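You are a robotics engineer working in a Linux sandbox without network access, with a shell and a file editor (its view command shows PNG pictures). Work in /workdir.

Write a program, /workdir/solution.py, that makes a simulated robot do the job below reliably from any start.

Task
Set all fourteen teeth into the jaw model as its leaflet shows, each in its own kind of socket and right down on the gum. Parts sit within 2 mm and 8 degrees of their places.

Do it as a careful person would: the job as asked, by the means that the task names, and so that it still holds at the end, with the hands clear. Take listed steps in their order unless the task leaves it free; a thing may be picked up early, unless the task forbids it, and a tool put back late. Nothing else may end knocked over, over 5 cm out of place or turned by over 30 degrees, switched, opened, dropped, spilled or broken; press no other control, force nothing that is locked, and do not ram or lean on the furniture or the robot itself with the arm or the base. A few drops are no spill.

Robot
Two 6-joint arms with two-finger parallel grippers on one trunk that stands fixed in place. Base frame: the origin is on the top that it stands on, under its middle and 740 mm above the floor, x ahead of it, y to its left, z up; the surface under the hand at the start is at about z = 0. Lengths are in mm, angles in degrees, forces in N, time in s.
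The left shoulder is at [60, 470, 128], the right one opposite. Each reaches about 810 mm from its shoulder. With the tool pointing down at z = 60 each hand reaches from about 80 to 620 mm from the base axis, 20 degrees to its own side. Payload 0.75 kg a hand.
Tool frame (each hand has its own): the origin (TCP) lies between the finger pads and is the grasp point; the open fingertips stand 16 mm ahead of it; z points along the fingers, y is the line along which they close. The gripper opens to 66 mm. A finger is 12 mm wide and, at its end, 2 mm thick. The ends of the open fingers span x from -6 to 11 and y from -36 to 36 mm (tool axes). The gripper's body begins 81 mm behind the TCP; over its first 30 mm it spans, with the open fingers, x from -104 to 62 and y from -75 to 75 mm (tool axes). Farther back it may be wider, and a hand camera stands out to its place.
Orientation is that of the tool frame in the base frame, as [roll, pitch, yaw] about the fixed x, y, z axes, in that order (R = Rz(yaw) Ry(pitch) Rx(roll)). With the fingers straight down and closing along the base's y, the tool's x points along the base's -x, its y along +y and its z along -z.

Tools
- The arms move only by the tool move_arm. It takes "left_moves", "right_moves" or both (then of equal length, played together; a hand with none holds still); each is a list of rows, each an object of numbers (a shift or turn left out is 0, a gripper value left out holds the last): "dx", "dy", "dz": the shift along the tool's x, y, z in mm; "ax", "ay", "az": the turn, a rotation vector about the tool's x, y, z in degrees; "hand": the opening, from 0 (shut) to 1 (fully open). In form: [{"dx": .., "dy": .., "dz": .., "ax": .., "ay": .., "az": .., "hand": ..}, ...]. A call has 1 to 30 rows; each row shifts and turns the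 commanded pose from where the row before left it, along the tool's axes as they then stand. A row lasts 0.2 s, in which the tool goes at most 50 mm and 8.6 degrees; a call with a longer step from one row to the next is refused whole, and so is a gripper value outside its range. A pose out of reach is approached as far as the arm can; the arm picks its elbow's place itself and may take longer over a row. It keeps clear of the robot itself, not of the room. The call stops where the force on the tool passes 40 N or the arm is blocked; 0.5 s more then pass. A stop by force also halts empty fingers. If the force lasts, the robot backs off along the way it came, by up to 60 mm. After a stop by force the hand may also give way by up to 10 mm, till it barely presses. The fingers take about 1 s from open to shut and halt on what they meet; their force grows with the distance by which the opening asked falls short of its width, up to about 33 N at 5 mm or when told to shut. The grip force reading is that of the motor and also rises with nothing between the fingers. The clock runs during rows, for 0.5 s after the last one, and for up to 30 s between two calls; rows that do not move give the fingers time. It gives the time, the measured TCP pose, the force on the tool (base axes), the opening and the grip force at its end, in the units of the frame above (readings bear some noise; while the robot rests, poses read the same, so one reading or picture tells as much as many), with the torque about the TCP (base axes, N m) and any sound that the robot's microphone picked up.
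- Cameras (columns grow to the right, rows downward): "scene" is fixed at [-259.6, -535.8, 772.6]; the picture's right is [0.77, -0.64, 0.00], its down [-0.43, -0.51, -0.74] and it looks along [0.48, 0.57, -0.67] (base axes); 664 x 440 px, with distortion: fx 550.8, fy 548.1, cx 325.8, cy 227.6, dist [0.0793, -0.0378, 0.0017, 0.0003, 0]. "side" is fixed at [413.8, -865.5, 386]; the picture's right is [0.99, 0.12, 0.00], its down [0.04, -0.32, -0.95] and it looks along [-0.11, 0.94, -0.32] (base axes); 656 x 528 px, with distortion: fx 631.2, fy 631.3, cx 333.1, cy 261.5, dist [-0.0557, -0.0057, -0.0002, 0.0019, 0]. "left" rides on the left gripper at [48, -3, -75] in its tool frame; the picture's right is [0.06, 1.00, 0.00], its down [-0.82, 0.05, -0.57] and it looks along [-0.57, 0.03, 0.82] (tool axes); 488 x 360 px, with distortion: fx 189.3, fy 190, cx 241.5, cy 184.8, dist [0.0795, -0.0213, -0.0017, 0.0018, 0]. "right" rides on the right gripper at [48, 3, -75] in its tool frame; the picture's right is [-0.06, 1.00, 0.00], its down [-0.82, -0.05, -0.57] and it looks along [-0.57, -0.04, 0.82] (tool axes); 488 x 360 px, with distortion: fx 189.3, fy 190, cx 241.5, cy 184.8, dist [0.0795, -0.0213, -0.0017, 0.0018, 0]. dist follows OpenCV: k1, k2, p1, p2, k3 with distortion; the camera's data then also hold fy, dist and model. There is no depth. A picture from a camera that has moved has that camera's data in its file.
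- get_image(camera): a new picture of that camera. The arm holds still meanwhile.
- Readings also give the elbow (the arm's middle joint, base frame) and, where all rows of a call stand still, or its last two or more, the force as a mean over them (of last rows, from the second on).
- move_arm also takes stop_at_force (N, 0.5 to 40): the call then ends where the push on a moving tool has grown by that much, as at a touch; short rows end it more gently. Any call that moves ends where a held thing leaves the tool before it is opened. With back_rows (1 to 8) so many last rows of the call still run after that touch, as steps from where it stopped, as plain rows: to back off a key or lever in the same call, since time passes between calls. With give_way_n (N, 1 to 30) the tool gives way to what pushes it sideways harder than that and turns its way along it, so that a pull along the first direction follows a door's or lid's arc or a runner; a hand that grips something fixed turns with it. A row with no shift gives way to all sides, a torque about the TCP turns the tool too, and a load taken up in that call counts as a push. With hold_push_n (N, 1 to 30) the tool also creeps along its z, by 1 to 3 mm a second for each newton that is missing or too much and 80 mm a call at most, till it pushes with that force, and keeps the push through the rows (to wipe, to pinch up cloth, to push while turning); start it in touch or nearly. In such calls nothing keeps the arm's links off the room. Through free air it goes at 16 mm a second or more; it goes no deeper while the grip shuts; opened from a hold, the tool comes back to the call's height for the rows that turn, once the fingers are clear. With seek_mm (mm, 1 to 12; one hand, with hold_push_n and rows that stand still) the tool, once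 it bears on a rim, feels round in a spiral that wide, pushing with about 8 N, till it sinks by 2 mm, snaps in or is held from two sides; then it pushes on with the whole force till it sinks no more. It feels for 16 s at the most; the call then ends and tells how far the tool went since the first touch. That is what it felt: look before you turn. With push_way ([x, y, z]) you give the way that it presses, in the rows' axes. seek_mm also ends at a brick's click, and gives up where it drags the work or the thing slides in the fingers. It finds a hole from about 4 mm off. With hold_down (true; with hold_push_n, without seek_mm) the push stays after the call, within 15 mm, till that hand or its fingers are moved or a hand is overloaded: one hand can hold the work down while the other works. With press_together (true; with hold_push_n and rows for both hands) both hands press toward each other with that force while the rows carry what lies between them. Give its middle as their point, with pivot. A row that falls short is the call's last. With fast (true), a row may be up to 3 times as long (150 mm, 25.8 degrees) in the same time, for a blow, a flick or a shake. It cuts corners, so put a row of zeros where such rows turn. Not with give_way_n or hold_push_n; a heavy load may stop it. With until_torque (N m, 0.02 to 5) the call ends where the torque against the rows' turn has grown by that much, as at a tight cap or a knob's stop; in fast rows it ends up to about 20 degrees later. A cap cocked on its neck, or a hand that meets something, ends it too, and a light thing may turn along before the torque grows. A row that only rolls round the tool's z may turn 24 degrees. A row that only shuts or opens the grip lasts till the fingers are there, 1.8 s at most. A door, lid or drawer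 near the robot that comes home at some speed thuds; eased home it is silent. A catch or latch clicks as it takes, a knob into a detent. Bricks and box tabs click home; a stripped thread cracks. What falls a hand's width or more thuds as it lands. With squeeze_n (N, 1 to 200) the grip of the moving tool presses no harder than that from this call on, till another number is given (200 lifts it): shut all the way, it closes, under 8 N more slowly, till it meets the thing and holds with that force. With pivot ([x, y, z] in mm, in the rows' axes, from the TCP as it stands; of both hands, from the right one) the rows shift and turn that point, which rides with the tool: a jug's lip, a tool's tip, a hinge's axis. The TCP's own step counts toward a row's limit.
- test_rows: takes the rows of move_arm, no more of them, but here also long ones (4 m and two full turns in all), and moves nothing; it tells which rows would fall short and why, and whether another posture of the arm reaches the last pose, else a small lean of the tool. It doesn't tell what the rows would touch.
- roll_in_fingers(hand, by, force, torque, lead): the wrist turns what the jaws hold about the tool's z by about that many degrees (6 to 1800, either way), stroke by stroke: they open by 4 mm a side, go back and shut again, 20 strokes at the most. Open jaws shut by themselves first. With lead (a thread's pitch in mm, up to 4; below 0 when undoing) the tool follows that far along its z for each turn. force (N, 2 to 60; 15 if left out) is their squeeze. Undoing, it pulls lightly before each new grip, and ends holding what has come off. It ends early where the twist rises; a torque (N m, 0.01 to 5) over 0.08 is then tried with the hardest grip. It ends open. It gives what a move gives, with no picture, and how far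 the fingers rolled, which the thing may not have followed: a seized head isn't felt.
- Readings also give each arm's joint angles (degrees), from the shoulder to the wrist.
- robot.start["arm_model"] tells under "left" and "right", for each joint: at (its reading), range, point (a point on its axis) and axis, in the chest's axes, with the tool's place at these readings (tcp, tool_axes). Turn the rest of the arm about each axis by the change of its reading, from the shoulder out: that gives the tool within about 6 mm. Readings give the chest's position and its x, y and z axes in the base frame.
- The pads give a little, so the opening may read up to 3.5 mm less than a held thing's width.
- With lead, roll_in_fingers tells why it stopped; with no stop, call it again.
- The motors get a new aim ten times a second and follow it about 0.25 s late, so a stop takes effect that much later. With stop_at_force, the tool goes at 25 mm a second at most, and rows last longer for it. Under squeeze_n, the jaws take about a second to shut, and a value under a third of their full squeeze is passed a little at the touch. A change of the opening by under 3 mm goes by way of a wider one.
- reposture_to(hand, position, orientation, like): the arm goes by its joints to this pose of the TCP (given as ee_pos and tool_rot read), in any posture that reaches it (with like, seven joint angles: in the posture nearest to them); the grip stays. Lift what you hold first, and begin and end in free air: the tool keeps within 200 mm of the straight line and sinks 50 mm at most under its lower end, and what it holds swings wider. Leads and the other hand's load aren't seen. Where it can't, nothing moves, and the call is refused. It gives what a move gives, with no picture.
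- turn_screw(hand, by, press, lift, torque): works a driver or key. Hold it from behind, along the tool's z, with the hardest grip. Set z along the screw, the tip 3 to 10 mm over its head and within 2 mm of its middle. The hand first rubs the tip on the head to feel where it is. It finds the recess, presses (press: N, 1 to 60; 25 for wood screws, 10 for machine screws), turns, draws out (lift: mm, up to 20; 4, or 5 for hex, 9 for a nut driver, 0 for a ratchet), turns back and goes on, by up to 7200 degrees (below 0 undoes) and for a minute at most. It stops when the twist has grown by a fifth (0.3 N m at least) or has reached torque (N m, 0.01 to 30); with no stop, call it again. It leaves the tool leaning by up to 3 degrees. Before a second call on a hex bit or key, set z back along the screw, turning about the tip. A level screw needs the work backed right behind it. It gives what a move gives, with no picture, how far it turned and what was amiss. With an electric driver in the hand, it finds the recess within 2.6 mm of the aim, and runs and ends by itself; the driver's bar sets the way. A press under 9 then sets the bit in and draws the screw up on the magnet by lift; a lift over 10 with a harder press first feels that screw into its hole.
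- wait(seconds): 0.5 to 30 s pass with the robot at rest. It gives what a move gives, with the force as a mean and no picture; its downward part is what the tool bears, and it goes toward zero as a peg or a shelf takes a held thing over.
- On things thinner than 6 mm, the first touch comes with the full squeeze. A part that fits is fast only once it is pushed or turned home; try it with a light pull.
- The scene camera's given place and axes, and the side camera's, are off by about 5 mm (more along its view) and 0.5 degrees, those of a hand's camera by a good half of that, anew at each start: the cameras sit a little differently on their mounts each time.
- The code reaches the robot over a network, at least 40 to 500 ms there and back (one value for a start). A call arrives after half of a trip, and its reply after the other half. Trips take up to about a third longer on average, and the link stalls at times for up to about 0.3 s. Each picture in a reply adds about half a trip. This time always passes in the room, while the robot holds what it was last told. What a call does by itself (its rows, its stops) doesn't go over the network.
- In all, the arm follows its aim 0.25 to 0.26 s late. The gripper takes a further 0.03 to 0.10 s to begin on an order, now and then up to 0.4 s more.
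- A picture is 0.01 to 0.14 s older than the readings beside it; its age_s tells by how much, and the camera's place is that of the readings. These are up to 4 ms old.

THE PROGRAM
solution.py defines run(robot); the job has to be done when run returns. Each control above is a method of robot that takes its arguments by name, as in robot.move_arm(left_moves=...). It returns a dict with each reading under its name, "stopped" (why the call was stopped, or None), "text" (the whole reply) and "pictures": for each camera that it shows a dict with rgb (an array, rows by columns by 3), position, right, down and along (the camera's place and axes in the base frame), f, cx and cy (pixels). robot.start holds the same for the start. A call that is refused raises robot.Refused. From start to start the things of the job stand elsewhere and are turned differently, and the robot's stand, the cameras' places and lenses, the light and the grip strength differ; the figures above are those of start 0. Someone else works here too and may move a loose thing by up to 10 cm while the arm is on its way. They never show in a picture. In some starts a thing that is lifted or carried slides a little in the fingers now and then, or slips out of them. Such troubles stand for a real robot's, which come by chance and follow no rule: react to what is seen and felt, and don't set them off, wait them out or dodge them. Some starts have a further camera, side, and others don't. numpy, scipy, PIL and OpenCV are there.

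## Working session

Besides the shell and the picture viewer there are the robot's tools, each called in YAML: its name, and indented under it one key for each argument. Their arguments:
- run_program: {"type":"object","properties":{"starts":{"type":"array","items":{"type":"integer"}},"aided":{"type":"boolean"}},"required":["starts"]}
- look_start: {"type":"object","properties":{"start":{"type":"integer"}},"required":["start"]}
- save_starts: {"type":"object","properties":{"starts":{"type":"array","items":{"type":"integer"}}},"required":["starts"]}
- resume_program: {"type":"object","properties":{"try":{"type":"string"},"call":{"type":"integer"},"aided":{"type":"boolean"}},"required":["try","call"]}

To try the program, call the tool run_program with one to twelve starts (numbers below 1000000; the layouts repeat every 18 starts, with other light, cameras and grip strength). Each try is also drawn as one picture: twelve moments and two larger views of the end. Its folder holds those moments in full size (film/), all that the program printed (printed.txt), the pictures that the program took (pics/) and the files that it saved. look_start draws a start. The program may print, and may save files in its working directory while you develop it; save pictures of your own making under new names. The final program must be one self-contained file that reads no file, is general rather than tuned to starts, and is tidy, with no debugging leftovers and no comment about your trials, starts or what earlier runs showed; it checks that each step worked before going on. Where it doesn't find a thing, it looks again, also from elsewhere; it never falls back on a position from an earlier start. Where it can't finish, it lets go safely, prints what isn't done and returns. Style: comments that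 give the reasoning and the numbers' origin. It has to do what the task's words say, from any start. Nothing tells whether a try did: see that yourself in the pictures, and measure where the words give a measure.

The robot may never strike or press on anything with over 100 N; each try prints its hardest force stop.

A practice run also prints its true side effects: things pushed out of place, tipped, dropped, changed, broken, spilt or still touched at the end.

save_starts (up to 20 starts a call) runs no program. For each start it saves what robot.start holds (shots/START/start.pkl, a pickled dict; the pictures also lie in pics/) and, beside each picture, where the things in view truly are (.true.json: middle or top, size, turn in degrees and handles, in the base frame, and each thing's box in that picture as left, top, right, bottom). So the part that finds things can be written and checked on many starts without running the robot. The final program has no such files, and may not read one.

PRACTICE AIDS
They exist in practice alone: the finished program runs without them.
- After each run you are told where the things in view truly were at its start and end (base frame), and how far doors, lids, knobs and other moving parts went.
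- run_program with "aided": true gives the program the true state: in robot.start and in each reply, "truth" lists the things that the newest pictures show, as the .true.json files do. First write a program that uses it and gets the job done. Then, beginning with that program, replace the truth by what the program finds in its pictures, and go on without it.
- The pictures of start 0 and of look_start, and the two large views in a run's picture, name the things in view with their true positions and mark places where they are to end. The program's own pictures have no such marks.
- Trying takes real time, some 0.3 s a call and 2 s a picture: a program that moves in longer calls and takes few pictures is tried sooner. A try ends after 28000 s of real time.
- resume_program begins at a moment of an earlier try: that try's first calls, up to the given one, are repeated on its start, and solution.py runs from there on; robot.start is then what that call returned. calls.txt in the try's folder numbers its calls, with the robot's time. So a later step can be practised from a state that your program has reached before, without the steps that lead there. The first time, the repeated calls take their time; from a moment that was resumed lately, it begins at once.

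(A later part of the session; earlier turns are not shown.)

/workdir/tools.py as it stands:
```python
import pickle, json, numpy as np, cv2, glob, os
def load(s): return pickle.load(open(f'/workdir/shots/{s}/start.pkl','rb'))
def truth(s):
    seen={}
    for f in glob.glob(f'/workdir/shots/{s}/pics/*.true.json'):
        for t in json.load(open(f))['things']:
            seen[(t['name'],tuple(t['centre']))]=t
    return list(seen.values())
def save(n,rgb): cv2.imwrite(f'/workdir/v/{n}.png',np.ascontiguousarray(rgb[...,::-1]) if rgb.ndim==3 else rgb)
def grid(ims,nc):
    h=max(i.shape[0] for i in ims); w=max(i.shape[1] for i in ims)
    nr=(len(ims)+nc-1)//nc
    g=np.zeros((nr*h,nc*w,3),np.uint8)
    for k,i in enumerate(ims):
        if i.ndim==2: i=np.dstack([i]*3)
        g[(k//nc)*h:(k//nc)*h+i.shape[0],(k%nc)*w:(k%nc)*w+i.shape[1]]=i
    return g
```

```bash
cd /workdir; ls runs/003_start0 runs/003_start0/pics | head -30; cut -c1-400 runs/003_start0/printed.txt; head -5 runs/003_start0/calls.txt
```

```text
runs/003_start0:
calls.txt
film
film.png
log.pkl
pics
printed.txt
solution.py

runs/003_start0/pics:
000_left.json
000_left.png
000_right.json
000_right.png
000_scene.json
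000_scene.png
000_side.json
000_side.png
064_right.json
064_right.png
/workdir/runs/003_start0 ['.link', 'solution.py', 'printed.txt', 'pics'] ['Refused', 'start']
zero 0.8 [289.7, 5.8, 209.9] [-178.7, -0.7, -179.8] [6.0, 13.3, 3.8] 66.0 None []
time_s: 0.8
left_ee_pos: [305.6, 285.6, 316.1]
left_tool_rot: [179.5, -0.6, 179.9]
left_force: [1.2, -1.6, 2.5]
left_mean force: [1.07, -0.9, 1.77]
left_torque: [0.16, 0.17, -0.01]
left_width: 66.0
left_gripper_force: 0.1
left_joint angles: [36.9, -7.2, 0.0, 81.2, 0.0, 106.8, 36.7]
left_elbow: [77.1, 456.9, 433.0]
right_ee_pos: [289.7, 5.8, 209.9]
right_tool_rot: [-178.7, -0.7, -179.8]
right_force: [6.0, 13.3, 3.8]
right_mean force: [6.06, 12.02, 4.0]
right_torque: [-0.14, 0.04, 0.02]
right_width: 66.0
right_gripper_force: 0.2
right_joint angles: [64.2, 45.7, 0.0, 21.9, 0.1, 113.9, 64.0]
right_elbow: [172.2, -238.9, 295.2]
right joints allow a turn about the tool's z of: [110.0, -230.0]
chest position: [0.0, -0.2, 127.9]
chest axes: [[1.0, 0.0, 0.0], [0.0, 1.0, 0.0], [0.0, 0.0, 1.0]]
dict_keys(['stopped', 'text', 'time_s', 'left_ee_pos', 'left_tool_rot', 'left_force', 'left_mean force', 'left_torque', 'left_width', 'left_gripper_force', 'left_joint angles', 'left_elbow', 'right_ee_pos', 'right_tool_rot', 'right_force', 'right_mean force', 'right_torque', 'right_width', 'right_gripper_force', 'right_joint angles', 'right_elbow', "right joints allow a turn about the tool's z of"
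0.6705317497253418
zero 1.8 [289.7, 5.8, 210.0] [-178.7, -0.7, -179.8] [6.1, 11.9, 4.2] 66.0 None []
zero 2.7 [289.7, 5.7, 210.2] [-178.7, -0.7, -179.8] [4.7, 11.3, 4.2] 66.0 None []
zero 3.6 [289.7, 5.7, 210.3] [-178.7, -0.7, -179.8] [4.4, 10.3, 3.1] 66.0 None []
dx1 4.5 [289.7, 5.6, 210.4] [-178.8, -0.7, -179.8] [0.8, 2.7, -2.3] 66.0 None []
dx1 5.4 [289.2, 5.4, 207.2] [-178.4, -0.9, -179.8] [8.7, 17.7, 5.5] 66.0 None []
dx1 6.3 [288.0, 5.5, 207.8] [-178.5, -0.8, -179.7] [8.2, 15.3, 4.4] 66.0 None []
dx1 7.2 [287.7, 5.1, 207.6] [-178.4, -0.9, -179.7] [7.6, 17.2, 5.3] 66.0 None []
dx1 8.1 [286.5, 5.5, 208.1] [-178.4, -0.9, -179.7] [8.0, 14.9, 3.7] 66.0 None []
dx1 9.0 [285.1, 6.1, 207.6] [-178.4, -0.8, -179.7] [8.1, 16.6, 5.6] 66.0 None []
dx1 9.9 [284.5, 5.8, 207.5] [-178.4, -0.9, -179.8] [6.3, 13.2, 2.3] 66.0 None []
dx1 10.8 [283.6, 5.9, 208.2] [-178.5, -0.8, -179.7] [9.7, 17.8, 5.7] 66.0 None []
dx-1 11.7 [283.5, 5.8, 208.4] [-178.5, -0.8, -179.7] [1.8, 3.3, -2.0] 66.0 None []
dx-1 12.6 [283.8, 5.9, 209.3] [-178.6, -0.8, -179.7] [-1.5, -3.4, -3.9] 66.0 None []
dx-1 13.5 [283.7, 5.8, 211.0] [-178.8, -0.7, -179.7] [-2.1, -5.2, -5.3] 66.0 None []
dx-1 14.5 [283.8, 5.2, 217.0] [-179.3, -0.4, -179.7] [-5.5, -9.6, -5.6] 66.0 None []
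dx-1 15.4 [284.6, 4.9, 218.2] [-179.4, -0.4, -179.8] [-1.0, -2.1, -0.7] 66.0 None []
dx-1 16.3 [285.6, 4.7, 220.5] [-179.6, -0.3, -179.7] [-5.3, -11.7, -4.6] 66.0 None []
dx-1 17.2 [286.5, 4.7, 221.0] [-179.7, -0.2, -179.8] [-5.4, -12.1, -5.6] 66.0 None []
dx-1 18.1 [288.2, 4.1, 220.5] [-179.7, -0.2, -179.8] [-5.7, -11.1, -4.4] 66.0 None []
dz1 19.0 [288.3, 4.4, 219.6] [-179.6, -0.3, -179.8] [3.6, 5.1, 2.9] 66.0 None []
dz1 19.9 [288.6, 4.6, 216.7] [-179.4, -0.4, -179.8] [3.6, 7.3, 3.5] 66.0 None []
dz1 20.9 [288.9, 5.1, 215.0] [-179.4, -0.4, -179.8] [4.2, 8.0, 4.0] 66.0 None []
dz1 21.8 [289.3, 5.7, 206.3] [-178.6, -0.8, -179.8] [6.4, 16.2, 5.9] 66.0 None []
dz1 22.8 [289.4, 5.9, 205.8] [-178.7, -0.7, -179.8] [6.6, 15.6, 6.4] 66.0 None []
dz1 23.7 [289.2, 6.1, 201.2] [-178.4, -0.9, -179.8] [9.4, 18.9, 5.5] 66.0 None []
dz1 24.6 [289.2, 6.0, 201.5] [-178.4, -0.9, -179.8] [2.0, 4.0, -0.3] 66.0 None []
dz1 25.5 [289.4, 6.3, 201.7] [-178.6, -0.8, -179.8] [7.5, 16.1, 6.0] 66.0 None []
dz-1 26.4 [289.5, 6.0, 200.1] [-178.4, -0.9, -179.8] [8.6, 18.7, 5.5] 66.0 None []
dz-1 27.3 [289.1, 5.6, 205.1] [-178.8, -0.7, -179.8] [-2.3, -5.4, -4.7] 66.0 None []
dz-1 28.3 [288.9, 4.9, 207.0] [-178.8, -0.7, -179.8] [-3.4, -6.6, -4.9] 66.0 None []
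dz-1 29.2 [288.7, 4.8, 215.6] [-179.6, -0.3, -179.8] [-7.0, -12.6, -4.9] 66.0 None []
dz-1 30.1 [288.8, 4.6, 217.0] [-179.7, -0.2, -179.8] [-6.4, -13.7, -6.9] 66.0 None []
dz-1 31.0 [288.7, 4.3, 218.6] [-179.6, -0.3, -179.8] [-5.8, -12.2, -6.0] 66.0 None []
dz-1 31.9 [288.6, 4.2, 220.1] [-179.7, -0.2, -179.8] [-6.9, -12.2, -5.9] 66.0 None []
dz-1 32.8 [288.5, 4.2, 220.9] [-179.7, -0.2, -179.8] [-6.1, -11.6, -5.3] 66.0 None []
dy1 33.7 [289.2, 5.2, 220.3] [-179.6, -0.3, -179.8] [-5.7, -11.4, -4.4] 66.0 None []
dy1 34.6 [289.4, 6.1, 220.4] [-179.6, -0.3, -179.8] [-3.4, -7.1, -2.8] 66.0 None []
dy1 35.5 [289.4, 6.2, 220.1] [-179.6, -0.3, -179.8] [-3.5, -6.4, -1.8] 66.0 None []
dy1 36.4 [289.4, 6.2, 220.1] [-179.6, -0.3, -179.8] [-3.6, -6.2, -1.7] 66.0 None []
dy1 37.3 [289.5, 6.8, 219.6] [-179.7, -0.3, -179.7] [-3.2, -7.9, -2.0] 66.0 None []
dy1 38.2 [289.4, 6.9, 219.7] [-179.7, -0.2, -179.7] [-3.0, -6.3, -1.5] 66.0 None []
dy1 39.1 [289.4, 6.9, 219.7] [-179.7, -0.2, -179.7] [-2.5, -6.6, -2.1] 66.0 None []
dy1 40.0 [289.3, 7.8, 219.4] [-179.7, -0.2, -179.7] [-3.4, -5.9, -1.3] 66.0 None []
dy-1 41.0 [289.3, 7.6, 218.8] [-179.6, -0.3, -179.7] [1.8, 2.3, 1.8] 66.0 None []
dy-1 41.9 [289.2, 7.6, 218.7] [-179.6, -0.3, -179.7] [-0.4, -0.6, 0.2] 66.0 None []
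dy-1 42.8 [289.2, 7.6, 218.7] [-179.6, -0.3, -179.7] [-0.1, 1.2, 0.6] 66.0 None []
dy-1 43.7 [289.4, 7.8, 207.0] [-178.4, -0.9, -179.7] [6.5, 13.6, 3.4] 66.0 None []
dy-1 44.6 [288.9, 6.8, 207.4] [-178.4, -0.9, -179.7] [7.9, 15.4, 3.8] 66.0 None []
dy-1 45.5 [288.2, 5.6, 207.3] [-178.4, -0.9, -179.7] [8.5, 17.6, 4.9] 66.0 None []
dy-1 46.4 [288.1, 5.3, 207.0] [-178.4, -0.9, -179.7] [8.6, 16.8, 5.9] 66.0 None []
dy-1 47.3 [287.5, 4.1, 206.8] [-178.4, -0.9, -179.8] [8.7, 17.5, 6.0] 66.0 None []
dz50 48.4 [287.1, 2.5, 157.3] [-178.4, -0.9, -179.7] [8.6, 16.9, 3.2] 66.0 None []
wait 50.1 [287.3, 2.1, 157.8] [-178.5, -0.9, -179.8] [8.3, 17.0, 4.0] 66.0 None []
dict_keys(['stopped', 'text', 'taken', 'truth', 'pictures']) taken 1.4021532535552979
{'stopped': None, 'text': 'right hand would fall short: row 1 (row 1: the arm is stretched; short by 536.0 mm and 0.0 degrees; no clear posture reaches the last pose from here)', 'right hand would fall short': 'row 1 (row 1: the arm is stretched; short by 536.0 mm and 0.0 degrees; no clear posture reaches the last pose from here)', 'truth': [{'name': 'jaw model base', 'centre': [352.0, -56.0, 19.0
1 0.8 s move_arm
2 1.8 s move_arm
3 2.7 s move_arm
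4 3.6 s move_arm
5 4.5 s move_arm
```

```bash
cd /workdir; cat > kin.py <<'E'
import numpy as np
from scipy.spatial.transform import Rotation as Rot
J=[0,1,3,4,5,6]
def rv(v): return Rot.from_rotvec(v).as_matrix()
def pose(p,rpy):
    T=np.eye(4); T[:3,:3]=Rot.from_euler('xyz',rpy,degrees=True).as_matrix(); T[:3,3]=p; return T
def rpose(r,h): return pose(r[h+'_ee_pos'],r[h+'_tool_rot'])
class Kin:
    def __init__(s,start,h):
        m=start['arm_model'][h]; c=np.array([0,0,128.])
        s.q0=np.radians(np.array(m['at'])[J]); s.p=np.array(m['point'])[J]+c; s.a=np.array(m['axis'])[J]
        s.a/=np.linalg.norm(s.a,axis=1)[:,None]
        s.T0=np.eye(4); s.T0[:3,:3]=Rot.from_matrix(np.array(m['tool_axes']).T).as_matrix(); s.T0[:3,3]=np.array(m['tcp'])+c
        s.rng=np.radians(np.array(m['range'])[J])
    def fk(s,q,jac=False):
        R=np.eye(3); t=np.zeros(3); A=[];P=[]
        for i in range(6):
            A.append(R@s.a[i]); P.append(R@s.p[i]+t)
            Ri=rv(s.a[i]*(q[i]-s.q0[i])); t=t+R@(s.p[i]-Ri@s.p[i]); R=R@Ri
        T=np.eye(4); T[:3,:3]=R@s.T0[:3,:3]; T[:3,3]=R@s.T0[:3,3]+t
        if not jac: return T
        A=np.array(A);P=np.array(P)
        return T,np.vstack([np.cross(A,T[:3,3]-P).T,A.T])
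    def ik(s,T,q):
        q=q.copy()
        for _ in range(30):
            F,Jm=s.fk(q,True)
            e=np.r_[T[:3,3]-F[:3,3],Rot.from_matrix(T[:3,:3]@F[:3,:3].T).as_rotvec()]
            d=np.linalg.solve(Jm,e); m=np.abs(d).max(); q+=d*min(1,0.3/max(m,1e-9))
            if m<1e-8: break
        return q
def rq(r,h): return np.radians(np.array(r[h+'_joint angles'])[J])
def step(T,row):
    D=np.eye(4); D[:3,3]=[row.get(k,0) for k in('dx','dy','dz')]; D[:3,:3]=rv(np.radians([row.get(k,0) for k in('ax','ay','az')])); return T@D
E
python3 -c "
from kin import *
import pickle
np.set_printoptions(precision=2,suppress=True,linewidth=200)
L=pickle.load(open('runs/003_start0/log.pkl','rb'))
K=Kin(L[0],'right'); T=rpose(L[0],'right'); q=rq(L[0],'right')
rows=[{}]*4+[dict(dx=1)]*8+[dict(dx=-1)]*8+[dict(dz=1)]*8+[dict(dz=-1)]*8+[dict(dy=1)]*8+[dict(dy=-1)]*8+[dict(dz=50),{}]
qp=K.ik(T,q)
for row,r in zip(rows,L[1:]):
    T=step(T,row); qc=K.ik(T,q); M=rpose(r,'right'); qm=K.ik(M,q)
    F,Jm=K.fk(qm,True); tau=Jm.T@np.r_[np.array(r['right_force'])/1000,r['right_torque']]
    print(row,'dqc',np.degrees(qc-qp),'err',np.degrees(qm-qc),'chk',np.abs(np.degrees(qm-rq(r,'right'))).max().round(2),'tau',tau); qp=qc
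"
```

```text
{} dqc [0. 0. 0. 0. 0. 0.] err [-0.    0.09  1.36  0.01 -0.78  0.09] chk 0.05 tau [ 0.22 -0.67 -2.13  0.05 -2.75 -0.02]
{} dqc [0. 0. 0. 0. 0. 0.] err [-0.    0.13  1.26  0.01 -0.72  0.09] chk 0.13 tau [-0.22 -1.   -2.15 -0.09 -2.52  0.05]
{} dqc [0. 0. 0. 0. 0. 0.] err [-0.01  0.12  1.24  0.01 -0.68  0.09] chk 0.16 tau [ 0.38 -1.07 -2.03  0.13 -2.27 -0.02]
{} dqc [0. 0. 0. 0. 0. 0.] err [-0.01  0.16  1.14  0.01 -0.63  0.09] chk 0.26 tau [ 0.26 -0.61 -1.68  0.06 -2.11  0.01]
{'dx': 1} dqc [ 0.1  -0.44  0.85  0.   -0.41  0.1 ] err [-0.13  0.27  0.9   0.05 -0.59 -0.01] chk 0.26 tau [ 0.25  1.29  0.23  0.06 -0.72 -0.01]
{'dx': 1} dqc [ 0.1  -0.41  0.78  0.   -0.38  0.1 ] err [-0.19  0.55  1.03  0.06 -0.55 -0.08] chk 0.23 tau [-0.1  -1.11 -3.04 -0.02 -3.67  0.02]
{'dx': 1} dqc [ 0.1  -0.38  0.73  0.   -0.35  0.1 ] err [-0.15  0.4   1.19  0.01 -0.7  -0.15] chk 0.66 tau [-0.41 -0.77 -2.62 -0.16 -3.27  0.  ]
{'dx': 1} dqc [ 0.1  -0.36  0.68  0.   -0.33  0.1 ] err [-0.25  0.68  0.71  0.06 -0.36 -0.24] chk 0.07 tau [ 0.32 -1.05 -2.93  0.1  -3.47 -0.01]
{'dx': 1} dqc [ 0.1  -0.34  0.65  0.   -0.31  0.1 ] err [-0.21  1.04 -0.09  0.06  0.08 -0.2 ] chk 0.19 tau [-0.41 -0.54 -2.5  -0.14 -3.29 -0.02]
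{'dx': 1} dqc [ 0.1  -0.32  0.61  0.   -0.29  0.1 ] err [-0.11  1.06 -0.02 -0.03 -0.06 -0.13] chk 0.11 tau [-0.1  -1.27 -3.04 -0.03 -3.44 -0.02]
{'dx': 1} dqc [ 0.1  -0.31  0.58  0.   -0.28  0.1 ] err [-0.2   1.07 -0.    0.07 -0.03 -0.09] chk 0.2 tau [-0.01 -0.02 -1.99 -0.07 -2.88 -0.02]
{'dx': 1} dqc [ 0.1  -0.3   0.56  0.   -0.26  0.1 ] err [-0.19  1.02 -0.06  0.01 -0.07 -0.19] chk 0.2 tau [-0.63 -1.19 -3.32 -0.24 -3.83 -0.01]
{'dx': -1} dqc [-0.1   0.3  -0.56 -0.    0.26 -0.1 ] err [-0.09  0.68  0.54  0.02 -0.33 -0.09] chk 0.14 tau [-0.1   1.28  0.12 -0.02 -0.83 -0.02]
{'dx': -1} dqc [-0.1   0.31 -0.58 -0.    0.28 -0.1 ] err [-0.03  0.54  0.62  0.06 -0.35 -0.01] chk 0.27 tau [-0.04  1.52  1.19 -0.03  0.49 -0.01]
{'dx': -1} dqc [-0.1   0.32 -0.61 -0.    0.29 -0.1 ] err [ 0.08  0.03  1.23  0.06 -0.68  0.09] chk 0.07 tau [-0.15  2.1   1.76 -0.07  0.87 -0.01]
{'dx': -1} dqc [-0.1   0.34 -0.65 -0.    0.31 -0.1 ] err [ 0.16 -0.42  0.85  0.   -0.43  0.16] chk 0.11 tau [0.42 1.75 2.29 0.13 1.97 0.05]
{'dx': -1} dqc [-0.1   0.36 -0.68 -0.    0.33 -0.1 ] err [ 0.15 -0.59  0.92  0.05 -0.42  0.26] chk 0.21 tau [ 0.    0.14  0.37 -0.01  0.45  0.  ]
{'dx': -1} dqc [-0.1   0.38 -0.73 -0.    0.35 -0.1 ] err [ 0.14 -0.6   0.47  0.05 -0.18  0.16] chk 0.29 tau [-0.16  1.04  2.12 -0.06  2.37  0.04]
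{'dx': -1} dqc [-0.1   0.41 -0.78 -0.    0.38 -0.1 ] err [ 0.16 -0.89  0.91 -0.   -0.47  0.26] chk 0.06 tau [-0.18  1.45  2.33 -0.06  2.37  0.  ]
{'dx': -1} dqc [-0.1   0.44 -0.85 -0.    0.41 -0.1 ] err [ 0.07 -1.35  1.91 -0.   -1.    0.17] chk 0.21 tau [0.1  0.95 2.   0.03 2.27 0.07]
{'dz': 1} dqc [ 0.   -0.45  1.08 -0.   -0.63 -0.  ] err [ 0.05 -0.55  0.34  0.05 -0.11  0.17] chk 0.28 tau [-0.53 -0.71 -1.04 -0.17 -0.97 -0.01]
{'dz': 1} dqc [ 0.   -0.4   0.98 -0.   -0.58 -0.  ] err [ 0.03 -0.28  0.22  0.05 -0.03  0.15] chk 0.09 tau [-0.06 -0.88 -1.4  -0.03 -1.37  0.02]
{'dz': 1} dqc [ 0.   -0.36  0.9  -0.   -0.54 -0.  ] err [ 0.03 -0.02 -0.12  0.05  0.06  0.15] chk 0.24 tau [-0.17 -1.07 -1.62 -0.04 -1.54  0.01]
{'dz': 1} dqc [ 0.   -0.33  0.83 -0.   -0.5  -0.  ] err [ 0.01  0.6   0.28  0.06 -0.08  0.13] chk 0.23 tau [ 0.65 -1.54 -3.02  0.22 -3.22  0.02]
{'dz': 1} dqc [ 0.   -0.3   0.78 -0.   -0.48 -0.  ] err [ 0.03  0.59  0.19  0.01 -0.12  0.13] chk 0.27 tau [ 0.44 -1.79 -3.1   0.17 -3.07 -0.  ]
{'dz': 1} dqc [ 0.   -0.28  0.74 -0.   -0.46 -0.  ] err [ 0.04  0.64  0.83  0.06 -0.45  0.15] chk 0.15 tau [-0.12 -1.1  -3.39 -0.01 -3.92 -0.02]
{'dz': 1} dqc [ 0.   -0.26  0.7  -0.   -0.44 -0.  ] err [0.03 0.92 0.05 0.06 0.06 0.15] chk 0.33 tau [-0.06  0.48 -0.37 -0.01 -0.9   0.02]
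{'dz': 1} dqc [ 0.   -0.25  0.67 -0.   -0.42 -0.  ] err [ 0.03  0.94 -0.23  0.06  0.1   0.14] chk 0.06 tau [ 0.11 -1.63 -3.23  0.02 -3.28  0.01]
{'dz': -1} dqc [-0.    0.25 -0.67  0.    0.42  0.  ] err [ 0.01  0.69  0.77  0.06 -0.43  0.11] chk 0.11 tau [ 0.18 -1.16 -3.38  0.07 -3.81  0.02]
{'dz': -1} dqc [-0.    0.26 -0.7   0.    0.44  0.  ] err [ 0.03  0.21  0.86  0.06 -0.49  0.14] chk 0.07 tau [-0.18  1.77  1.62 -0.1   0.88  0.04]
{'dz': -1} dqc [-0.    0.28 -0.74  0.    0.46  0.  ] err [ 0.01 -0.1   1.25  0.06 -0.57  0.13] chk 0.13 tau [0.08 1.76 1.84 0.05 1.22 0.02]
{'dz': -1} dqc [-0.    0.3  -0.78  0.    0.48  0.  ] err [ 0.03 -0.39  0.25  0.05 -0.17  0.15] chk 0.06 tau [ 0.45  1.09  2.4   0.14  2.63 -0.01]
{'dz': -1} dqc [-0.    0.33 -0.83  0.    0.5   0.  ] err [ 0.03 -0.75  0.85 -0.   -0.55  0.13] chk 0.11 tau [-0.12  2.07  3.01 -0.04  2.79  0.02]
{'dz': -1} dqc [-0.    0.36 -0.9   0.    0.54  0.  ] err [ 0.01 -0.45  0.16  0.05 -0.02  0.13] chk 0.28 tau [-0.05  1.68  2.5  -0.07  2.43  0.01]
{'dz': -1} dqc [-0.    0.4  -0.98  0.    0.58  0.  ] err [ 0.03 -0.82  0.75 -0.   -0.38  0.13] chk 0.14 tau [0.48 1.61 2.54 0.16 2.58 0.  ]
{'dz': -1} dqc [-0.    0.45 -1.08  0.    0.63  0.  ] err [ 0.04 -0.99  1.13 -0.   -0.59  0.14] chk 0.07 tau [0.23 1.29 2.2  0.08 2.32 0.01]
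{'dy': 1} dqc [ 0.05  1.06 -2.06  0.    1.    0.05] err [-0.04 -0.53  0.37  0.05 -0.16  0.08] chk 1.29 tau [0.06 0.94 1.91 0.01 2.34 0.04]
{'dy': 1} dqc [ 0.05  1.51 -2.96  0.    1.45  0.05] err [-0.07 -0.53  0.37  0.05 -0.15  0.05] chk 0.54 tau [ 0.02  0.53  1.05  0.01  1.35 -0.03]
{'dy': 1} dqc [ 0.05  0.48 -0.88  0.    0.4   0.05] err [-0.11 -1.13  1.54  0.05 -0.72  0.01] chk 0.15 tau [ 0.23  0.06  0.74  0.06  1.23 -0.03]
{'dy': 1} dqc [  0.05   5.24 -10.5    0.01   5.26   0.06] err [-0.16 -6.37 12.03  0.04 -5.98 -0.05] chk 0.15 tau [0.29 0.07 0.76 0.07 1.25 0.  ]
{'dy': 1} dqc [ 0.05 -3.18  6.5  -0.   -3.32  0.04] err [-0.2  -3.14  5.54  0.09 -2.81 -0.17] chk 0.26 tau [-0.28  0.05  0.88 -0.06  1.47 -0.01]
{'dy': 1} dqc [ 0.05 -7.33 14.89 -0.01 -7.56  0.03] err [-0.2   4.08 -9.15 -0.    4.62 -0.19] chk 0.45 tau [-0.01 -0.1   0.62  0.04  1.14 -0.  ]
{'dy': 1} dqc [ 0.05 -0.2   0.49  0.   -0.29  0.05] err [-0.25  4.28 -9.64 -0.    4.91 -0.24] chk 0.55 tau [-0.33  0.25  0.82 -0.12  1.19  0.01]
{'dy': 1} dqc [  0.05  15.05 -30.31   0.02  15.26   0.08] err [-0.24 -9.08 17.39 -0.02 -8.75 -0.26] chk 1.93 tau [ 0.27 -0.14  0.54  0.12  1.15 -0.  ]
{'dy': -1} dqc [ -0.05 -15.05  30.31  -0.02 -15.26  -0.08] err [ -0.22   5.83 -12.51   0.05   6.37  -0.19] chk 1.92 tau [-0.29 -0.5  -0.46 -0.12 -0.37 -0.04]
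{'dy': -1} dqc [-0.05  0.2  -0.49 -0.    0.29 -0.05] err [ -0.17   5.28 -11.31   0.05   5.72  -0.13] chk 1.11 tau [ 0.05 -0.29 -0.13  0.    0.02 -0.  ]
{'dy': -1} dqc [ -0.05   7.33 -14.89   0.01   7.56  -0.03] err [-0.12 -2.05  3.57  0.04 -1.84 -0.1 ] chk 1.21 tau [ 0.3  -0.24 -0.24  0.11 -0.22  0.02]
{'dy': -1} dqc [-0.05  3.18 -6.5   0.    3.32 -0.04] err [-0.09 -6.39 14.86  0.05 -7.44 -0.09] chk 0.52 tau [-0.02 -0.38 -1.89  0.01 -2.76  0.03]
{'dy': -1} dqc [-0.05 -5.24 10.5  -0.01 -5.26 -0.06] err [-0.04 -2.22  6.37  0.06 -3.11 -0.03] chk 0.62 tau [-0.25 -0.35 -2.2  -0.07 -3.14  0.01]
{'dy': -1} dqc [-0.05 -0.48  0.88 -0.   -0.4  -0.05] err [ 0.02 -3.04  8.    0.06 -3.93  0.02] chk 0.08 tau [-0.02 -0.75 -2.81 -0.03 -3.58 -0.01]
{'dy': -1} dqc [-0.05 -1.51  2.96 -0.   -1.45 -0.05] err [ 0.06 -1.88  5.76  0.06 -2.85  0.07] chk 0.09 tau [-0.26 -1.42 -3.15 -0.06 -3.53 -0.  ]
{'dy': -1} dqc [-0.05 -1.06  2.06 -0.   -1.   -0.05] err [ 0.11 -1.85  5.7   0.06 -2.82  0.22] chk 0.07 tau [-0.17 -1.35 -3.28 -0.06 -3.6   0.03]
{'dz': 50} dqc [  0.    -7.42  23.67  -0.01 -16.25  -0.02] err [ 0.07 -0.03  1.97  0.06 -0.92  0.07] chk 0.15 tau [-0.21 -0.93 -3.97 -0.08 -3.58 -0.02]
{} dqc [0. 0. 0. 0. 0. 0.] err [ 0.02 -0.2   2.19  0.1  -1.04  0.12] chk 0.1 tau [-0.06 -1.32 -4.18  0.   -3.54  0.01]
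```

```bash
cd /workdir; cat > dev.py <<'E'
import numpy as np, pickle
from kin import *
def down(p,yaw=0,tilt=0):
    """tool down; yaw about base z (0: tool x along -x); tilt about tool y (+: camera side goes up)"""
    T=np.eye(4); T[:3,:3]=rv([0,0,np.radians(yaw)])@np.diag([-1.,1,-1])@rv([0,np.radians(tilt),0]); T[:3,3]=p; return T
def rows_to(A,B,smm=30,sdeg=7,n=None):
    d=B[:3,3]-A[:3,3]; w=Rot.from_matrix(A[:3,:3].T@B[:3,:3]).as_rotvec()
    n=n or max(1,int(np.ceil(max(np.linalg.norm(d)/smm,np.degrees(np.linalg.norm(w))/sdeg))))
    rows=[];R=A[:3,:3]
    for i in range(n):
        s=R.T@d/n; a=np.degrees(w/n)
        rows.append(dict(dx=s[0],dy=s[1],dz=s[2],ax=a[0],ay=a[1],az=a[2])); R=R@rv(w/n)
    return [{k:float(v) for k,v in r.items()} for r in rows]
class Dev:
    def __init__(s,robot):
        s.r=robot; s.last=robot.start; s.log=[]; s.cmd={h:rpose(robot.start,h) for h in('left','right')}
        s.K={h:Kin(robot.start,h) for h in s.cmd} if 'arm_model' in robot.start else None
        s.log.append(dict(kind='start',r=robot.start))
    def rows(s,h,rows,**kw):
        for i in range(0,len(rows),30):
            part=rows[i:i+30]
            r=s.r.move_arm(**{h+'_moves':part},**kw); s.last=r
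            for row in part: s.cmd[h]=step(s.cmd[h],row)
            s.log.append(dict(kind='move',h=h,rows=part,kw=kw,cmd=s.cmd[h].copy(),r=r))
            if r['stopped']: print('STOPPED',r['stopped'],r['text']); break
        return r
    def goto(s,h,T,smm=30,sdeg=7,**kw): return s.rows(h,rows_to(s.cmd[h],T,smm,sdeg),**kw)
    def hand(s,h,v,**kw): return s.rows(h,[dict(hand=v)],**kw)
    def pic(s,c,tag=''):
        r=s.r.get_image(camera=c); s.log.append(dict(kind='pic',c=c,tag=tag,p=r['pictures'][c],truth=r.get('truth'),r=s.last,cmd={k:v.copy() for k,v in s.cmd.items()})); return r['pictures'][c]
    def save(s): pickle.dump(s.log,open('log.pkl','wb'))
    def show(s,h,tag=''):
        r=s.last; print(tag,r['time_s'],'cmd',s.cmd[h][:3,3].round(1),'at',r[h+'_ee_pos'],r[h+'_tool_rot'],'F',r[h+'_force'],'w',r[h+'_width'],r[h+'_gripper_force'],r['stopped'])
E
cat > solution.py <<'E'
import sys; sys.path.insert(0,'/workdir')
from dev import *
def run(robot):
    D=Dev(robot)
    try:
        D.goto('left',down([250,400,220]))
        h='right'
        for p,yaw,tilt in [((300,-40,160),0,0),((300,-20,110),0,0),((330,-20,80),0,0),((270,-20,70),0,0),((300,-40,90),0,20),((300,-30,100),0,35),((300,-60,100),45,0),((300,-60,80),90,10),((250,-20,80),90,20),((300,-60,90),-45,0),((300,-60,90),-90,0),((350,-70,70),0,20),((250,-30,70),0,25),((300,-100,150),0,0)]:
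            D.goto(h,down(p,yaw,tilt)); D.show(h); D.pic(h,'jaw')
        for name,(x,y) in [('can',(246,-303)),('inc',(328,-290))]:
            D.goto(h,down((x,y,130),0))
            for yaw in (-90,-45,0,45,90):
                D.goto(h,down((x,y,85),yaw)); D.show(h); D.pic(h,name)
            D.goto(h,down((x,y,130),0))
        D.goto(h,down((250,-400,200),0))
        h='left'
        for name,(x,y) in [('mol',(302,306)),('pre',(169,249)),('inc',(367,323))]:
            D.goto(h,down((x,y,130),0))
            for yaw in (-90,-45,0,45,90):
                D.goto(h,down((x,y,80),yaw)); D.show(h); D.pic(h,name)
            D.goto(h,down((x,y,130),0))
        D.pic('scene'); D.pic('side')
    finally: D.save()
E
```

```text
(no output)
```

run_program:
  starts: [4]
  aided: true

```text
start 4: the program ran to its end; ended at 122 s after 92 calls; force stops 0; side effects: none; picture: runs/004_start4/film.png
truly, at the start (base frame, mm): jaw model base middle [304.0, -8.0, 19.0], turned -92.0 degrees; incisor tooth middle [172.0, -168.0, 23.0], turned 146.0 degrees; incisor tooth middle [430.0, -104.0, 23.0], turned -112.0 degrees; canine tooth middle [246.0, -303.0, 25.0], turned 37.0 degrees; premolar tooth middle [169.0, 249.0, 21.0], turned -155.0 degrees; premolar tooth middle [461.0, 268.0, 21.0], turned 171.0 degrees; molar tooth middle [146.0, 52.0, 21.0], turned 160.0 degrees; molar tooth middle [302.0, 306.0, 21.0], turned 174.0 degrees; incisor tooth middle [328.0, -290.0, 23.0], turned 152.0 degrees; incisor tooth middle [367.0, 323.0, 23.0], turned 33.0 degrees; canine tooth middle [437.0, -161.0, 25.0], turned -62.0 degrees; premolar tooth middle [104.0, -41.0, 21.0], turned -8.0 degrees; premolar tooth middle [448.0, -24.0, 21.0],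 turned 169.0 degrees; molar tooth middle [468.0, -211.0, 21.0], turned -130.0 degrees; molar tooth middle [446.0, 139.0, 21.0], turned -156.0 degrees; tooth rack middle [310.0, -190.0, 11.0], turned -90.0 degrees
truly, at the end (base frame, mm): jaw model base middle [304.0, -8.0, 19.0], turned -92.0 degrees; incisor tooth middle [172.0, -168.0, 23.0], turned 146.0 degrees; incisor tooth middle [430.0, -104.0, 23.0], turned -112.0 degrees; canine tooth middle [246.0, -303.0, 25.0], turned 37.0 degrees; premolar tooth middle [169.0, 249.0, 21.0], turned -155.0 degrees; premolar tooth middle [461.0, 268.0, 21.0], turned 171.0 degrees; molar tooth middle [146.0, 52.0, 21.0], turned 160.0 degrees; molar tooth middle [302.0, 306.0, 21.0], turned 174.0 degrees; incisor tooth middle [328.0, -290.0, 23.0], turned 152.0 degrees; incisor tooth middle [367.0, 323.0, 23.0], turned 33.0 degrees; canine tooth middle [437.0, -161.0, 25.0], turned -62.0 degrees; premolar tooth middle [104.0, -41.0, 21.0], turned -8.0 degrees; premolar tooth middle [448.0, -24.0, 21.0], turned 169.0 degrees; molar tooth middle [468.0, -211.0, 21.0], turned -130.0 degrees; molar tooth middle [446.0, 139.0, 21.0], turned -156.0 degrees; cooling fan middle [245.0, -405.0, 30.0], turned 0.0 degrees
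 41.8 cmd [ 246. -303.   85.] at [245.5, -301.7, 84.8] [179.6, 0.0, 179.8] F [-0.6, 0.3, -2.2] w 66.0 0.0 None
 44.0 cmd [ 246. -303.   85.] at [245.9, -302.1, 84.5] [179.7, 0.4, -135.0] F [4.0, 4.3, 0.5] w 66.0 0.1 None
 46.2 cmd [ 246. -303.   85.] at [245.3, -301.6, 84.5] [-179.9, 0.4, -90.0] F [-0.8, -0.2, 0.2] w 66.0 0.1 None
 54.3 cmd [ 328. -290.   85.] at [328.6, -288.6, 88.2] [179.8, -0.6, 90.1] F [0.4, 0.2, 3.4] w 66.0 0.2 None
 56.5 cmd [ 328. -290.   85.] at [328.4, -288.9, 87.1] [179.5, -0.3, 134.6] F [0.9, 0.3, 0.7] w 66.0 0.0 None
 58.8 cmd [ 328. -290.   85.] at [328.4, -288.6, 86.8] [179.4, 0.1, -179.9] F [-0.8, 0.2, 0.9] w 66.0 0.1 None
 61.2 cmd [ 328. -290.   85.] at [328.8, -289.0, 86.7] [179.6, 0.5, -135.0] F [1.1, 0.3, 2.9] w 66.0 0.2 None
 63.4 cmd [ 328. -290.   85.] at [327.4, -289.1, 85.6] [-180.0, 0.4, -90.1] F [0.3, 0.2, -0.3] w 66.0 0.0 None
 73.8 cmd [302. 306.  80.] at [303.4, 303.2, 83.3] [179.4, 0.6, 90.2] F [-1.5, 0.5, 2.2] w 66.0 0.1 None
 76.0 cmd [302. 306.  80.] at [303.4, 304.2, 82.0] [-179.7, 0.7, 134.9] F [3.0, -1.4, 0.3] w 66.0 0.1 None
 78.2 cmd [302. 306.  80.] at [302.5, 304.5, 81.5] [-179.6, 0.3, 179.9] F [0.4, -0.6, 0.2] w 66.0 0.1 None
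 80.4 cmd [302. 306.  80.] at [301.6, 304.6, 81.3] [-179.7, -0.2, -135.3] F [0.7, -0.4, -0.5] w 66.0 0.1 None
 82.7 cmd [302. 306.  80.] at [301.8, 304.8, 81.3] [-180.0, -0.4, -89.9] F [-1.1, 0.6, -0.4] w 66.0 0.1 None
 91.2 cmd [169. 249.  80.] at [170.8, 247.1, 83.6] [179.5, 0.5, 90.0] F [1.0, -3.1, 2.6] w 66.0 0.1 None
 93.4 cmd [169. 249.  80.] at [170.5, 247.6, 82.3] [180.0, 0.5, 134.8] F [-0.8, 1.3, -1.3] w 66.0 0.1 None
 95.6 cmd [169. 249.  80.] at [170.6, 248.1, 81.5] [-179.6, 0.3, 179.9] F [-0.8, 1.4, 1.1] w 66.0 0.0 None
 97.8 cmd [169. 249.  80.] at [170.7, 247.9, 81.2] [-179.4, 0.0, -135.2] F [0.5, 0.9, -0.8] w 66.0 0.0 None
 100.0 cmd [169. 249.  80.] at [170.4, 248.0, 81.1] [-179.7, -0.3, -90.2] F [-0.9, 0.5, 0.4] w 66.0 0.1 None
 109.0 cmd [367. 323.  80.] at [369.2, 321.4, 85.3] [179.5, 0.6, 90.8] F [1.2, 0.2, 3.3] w 66.0 0.1 None
 111.2 cmd [367. 323.  80.] at [367.7, 321.1, 82.9] [-179.6, 0.7, 134.8] F [2.9, -1.9, 2.9] w 66.0 0.0 None
 113.6 cmd [367. 323.  80.] at [367.7, 321.5, 82.4] [-179.3, 0.3, -179.9] F [-0.9, 0.3, -1.1] w 66.0 0.0 None
 115.8 cmd [367. 323.  80.] at [367.6, 321.7, 82.2] [-179.4, -0.2, -135.1] F [0.6, -0.3, 2.7] w 66.0 0.1 None
 118.2 cmd [367. 323.  80.] at [367.7, 321.2, 81.8] [-179.7, -0.8, -89.9] F [-2.0, 0.7, 1.7] w 66.0 0.0 None
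```

```bash
cd /workdir; python3 -c "
from tools import *
L=pickle.load(open('runs/004_start4/log.pkl','rb'))
P=[e for e in L if e['kind']=='pic']
save('a',grid([e['p']['rgb'] for e in P if e['tag']=='jaw'][:12],4))
save('b',grid([cv2.resize(e['p']['rgb'][50:170,180:300],None,fx=3,fy=3,interpolation=cv2.INTER_CUBIC) for e in P if e['tag'] in('can','inc','mol','pre')],5))
print([ (e['kind'],e['r']['time_s']) for e in L[:14]])
"
```

```text
[('start', 0.0), ('move', 2.6), ('move', 4.2), ('pic', 4.2), ('move', 5.6), ('pic', 5.6), ('move', 6.8), ('pic', 6.8), ('move', 8.2), ('pic', 8.2), ('move', 9.7), ('pic', 9.7), ('move', 11.1), ('pic', 11.1)]
```

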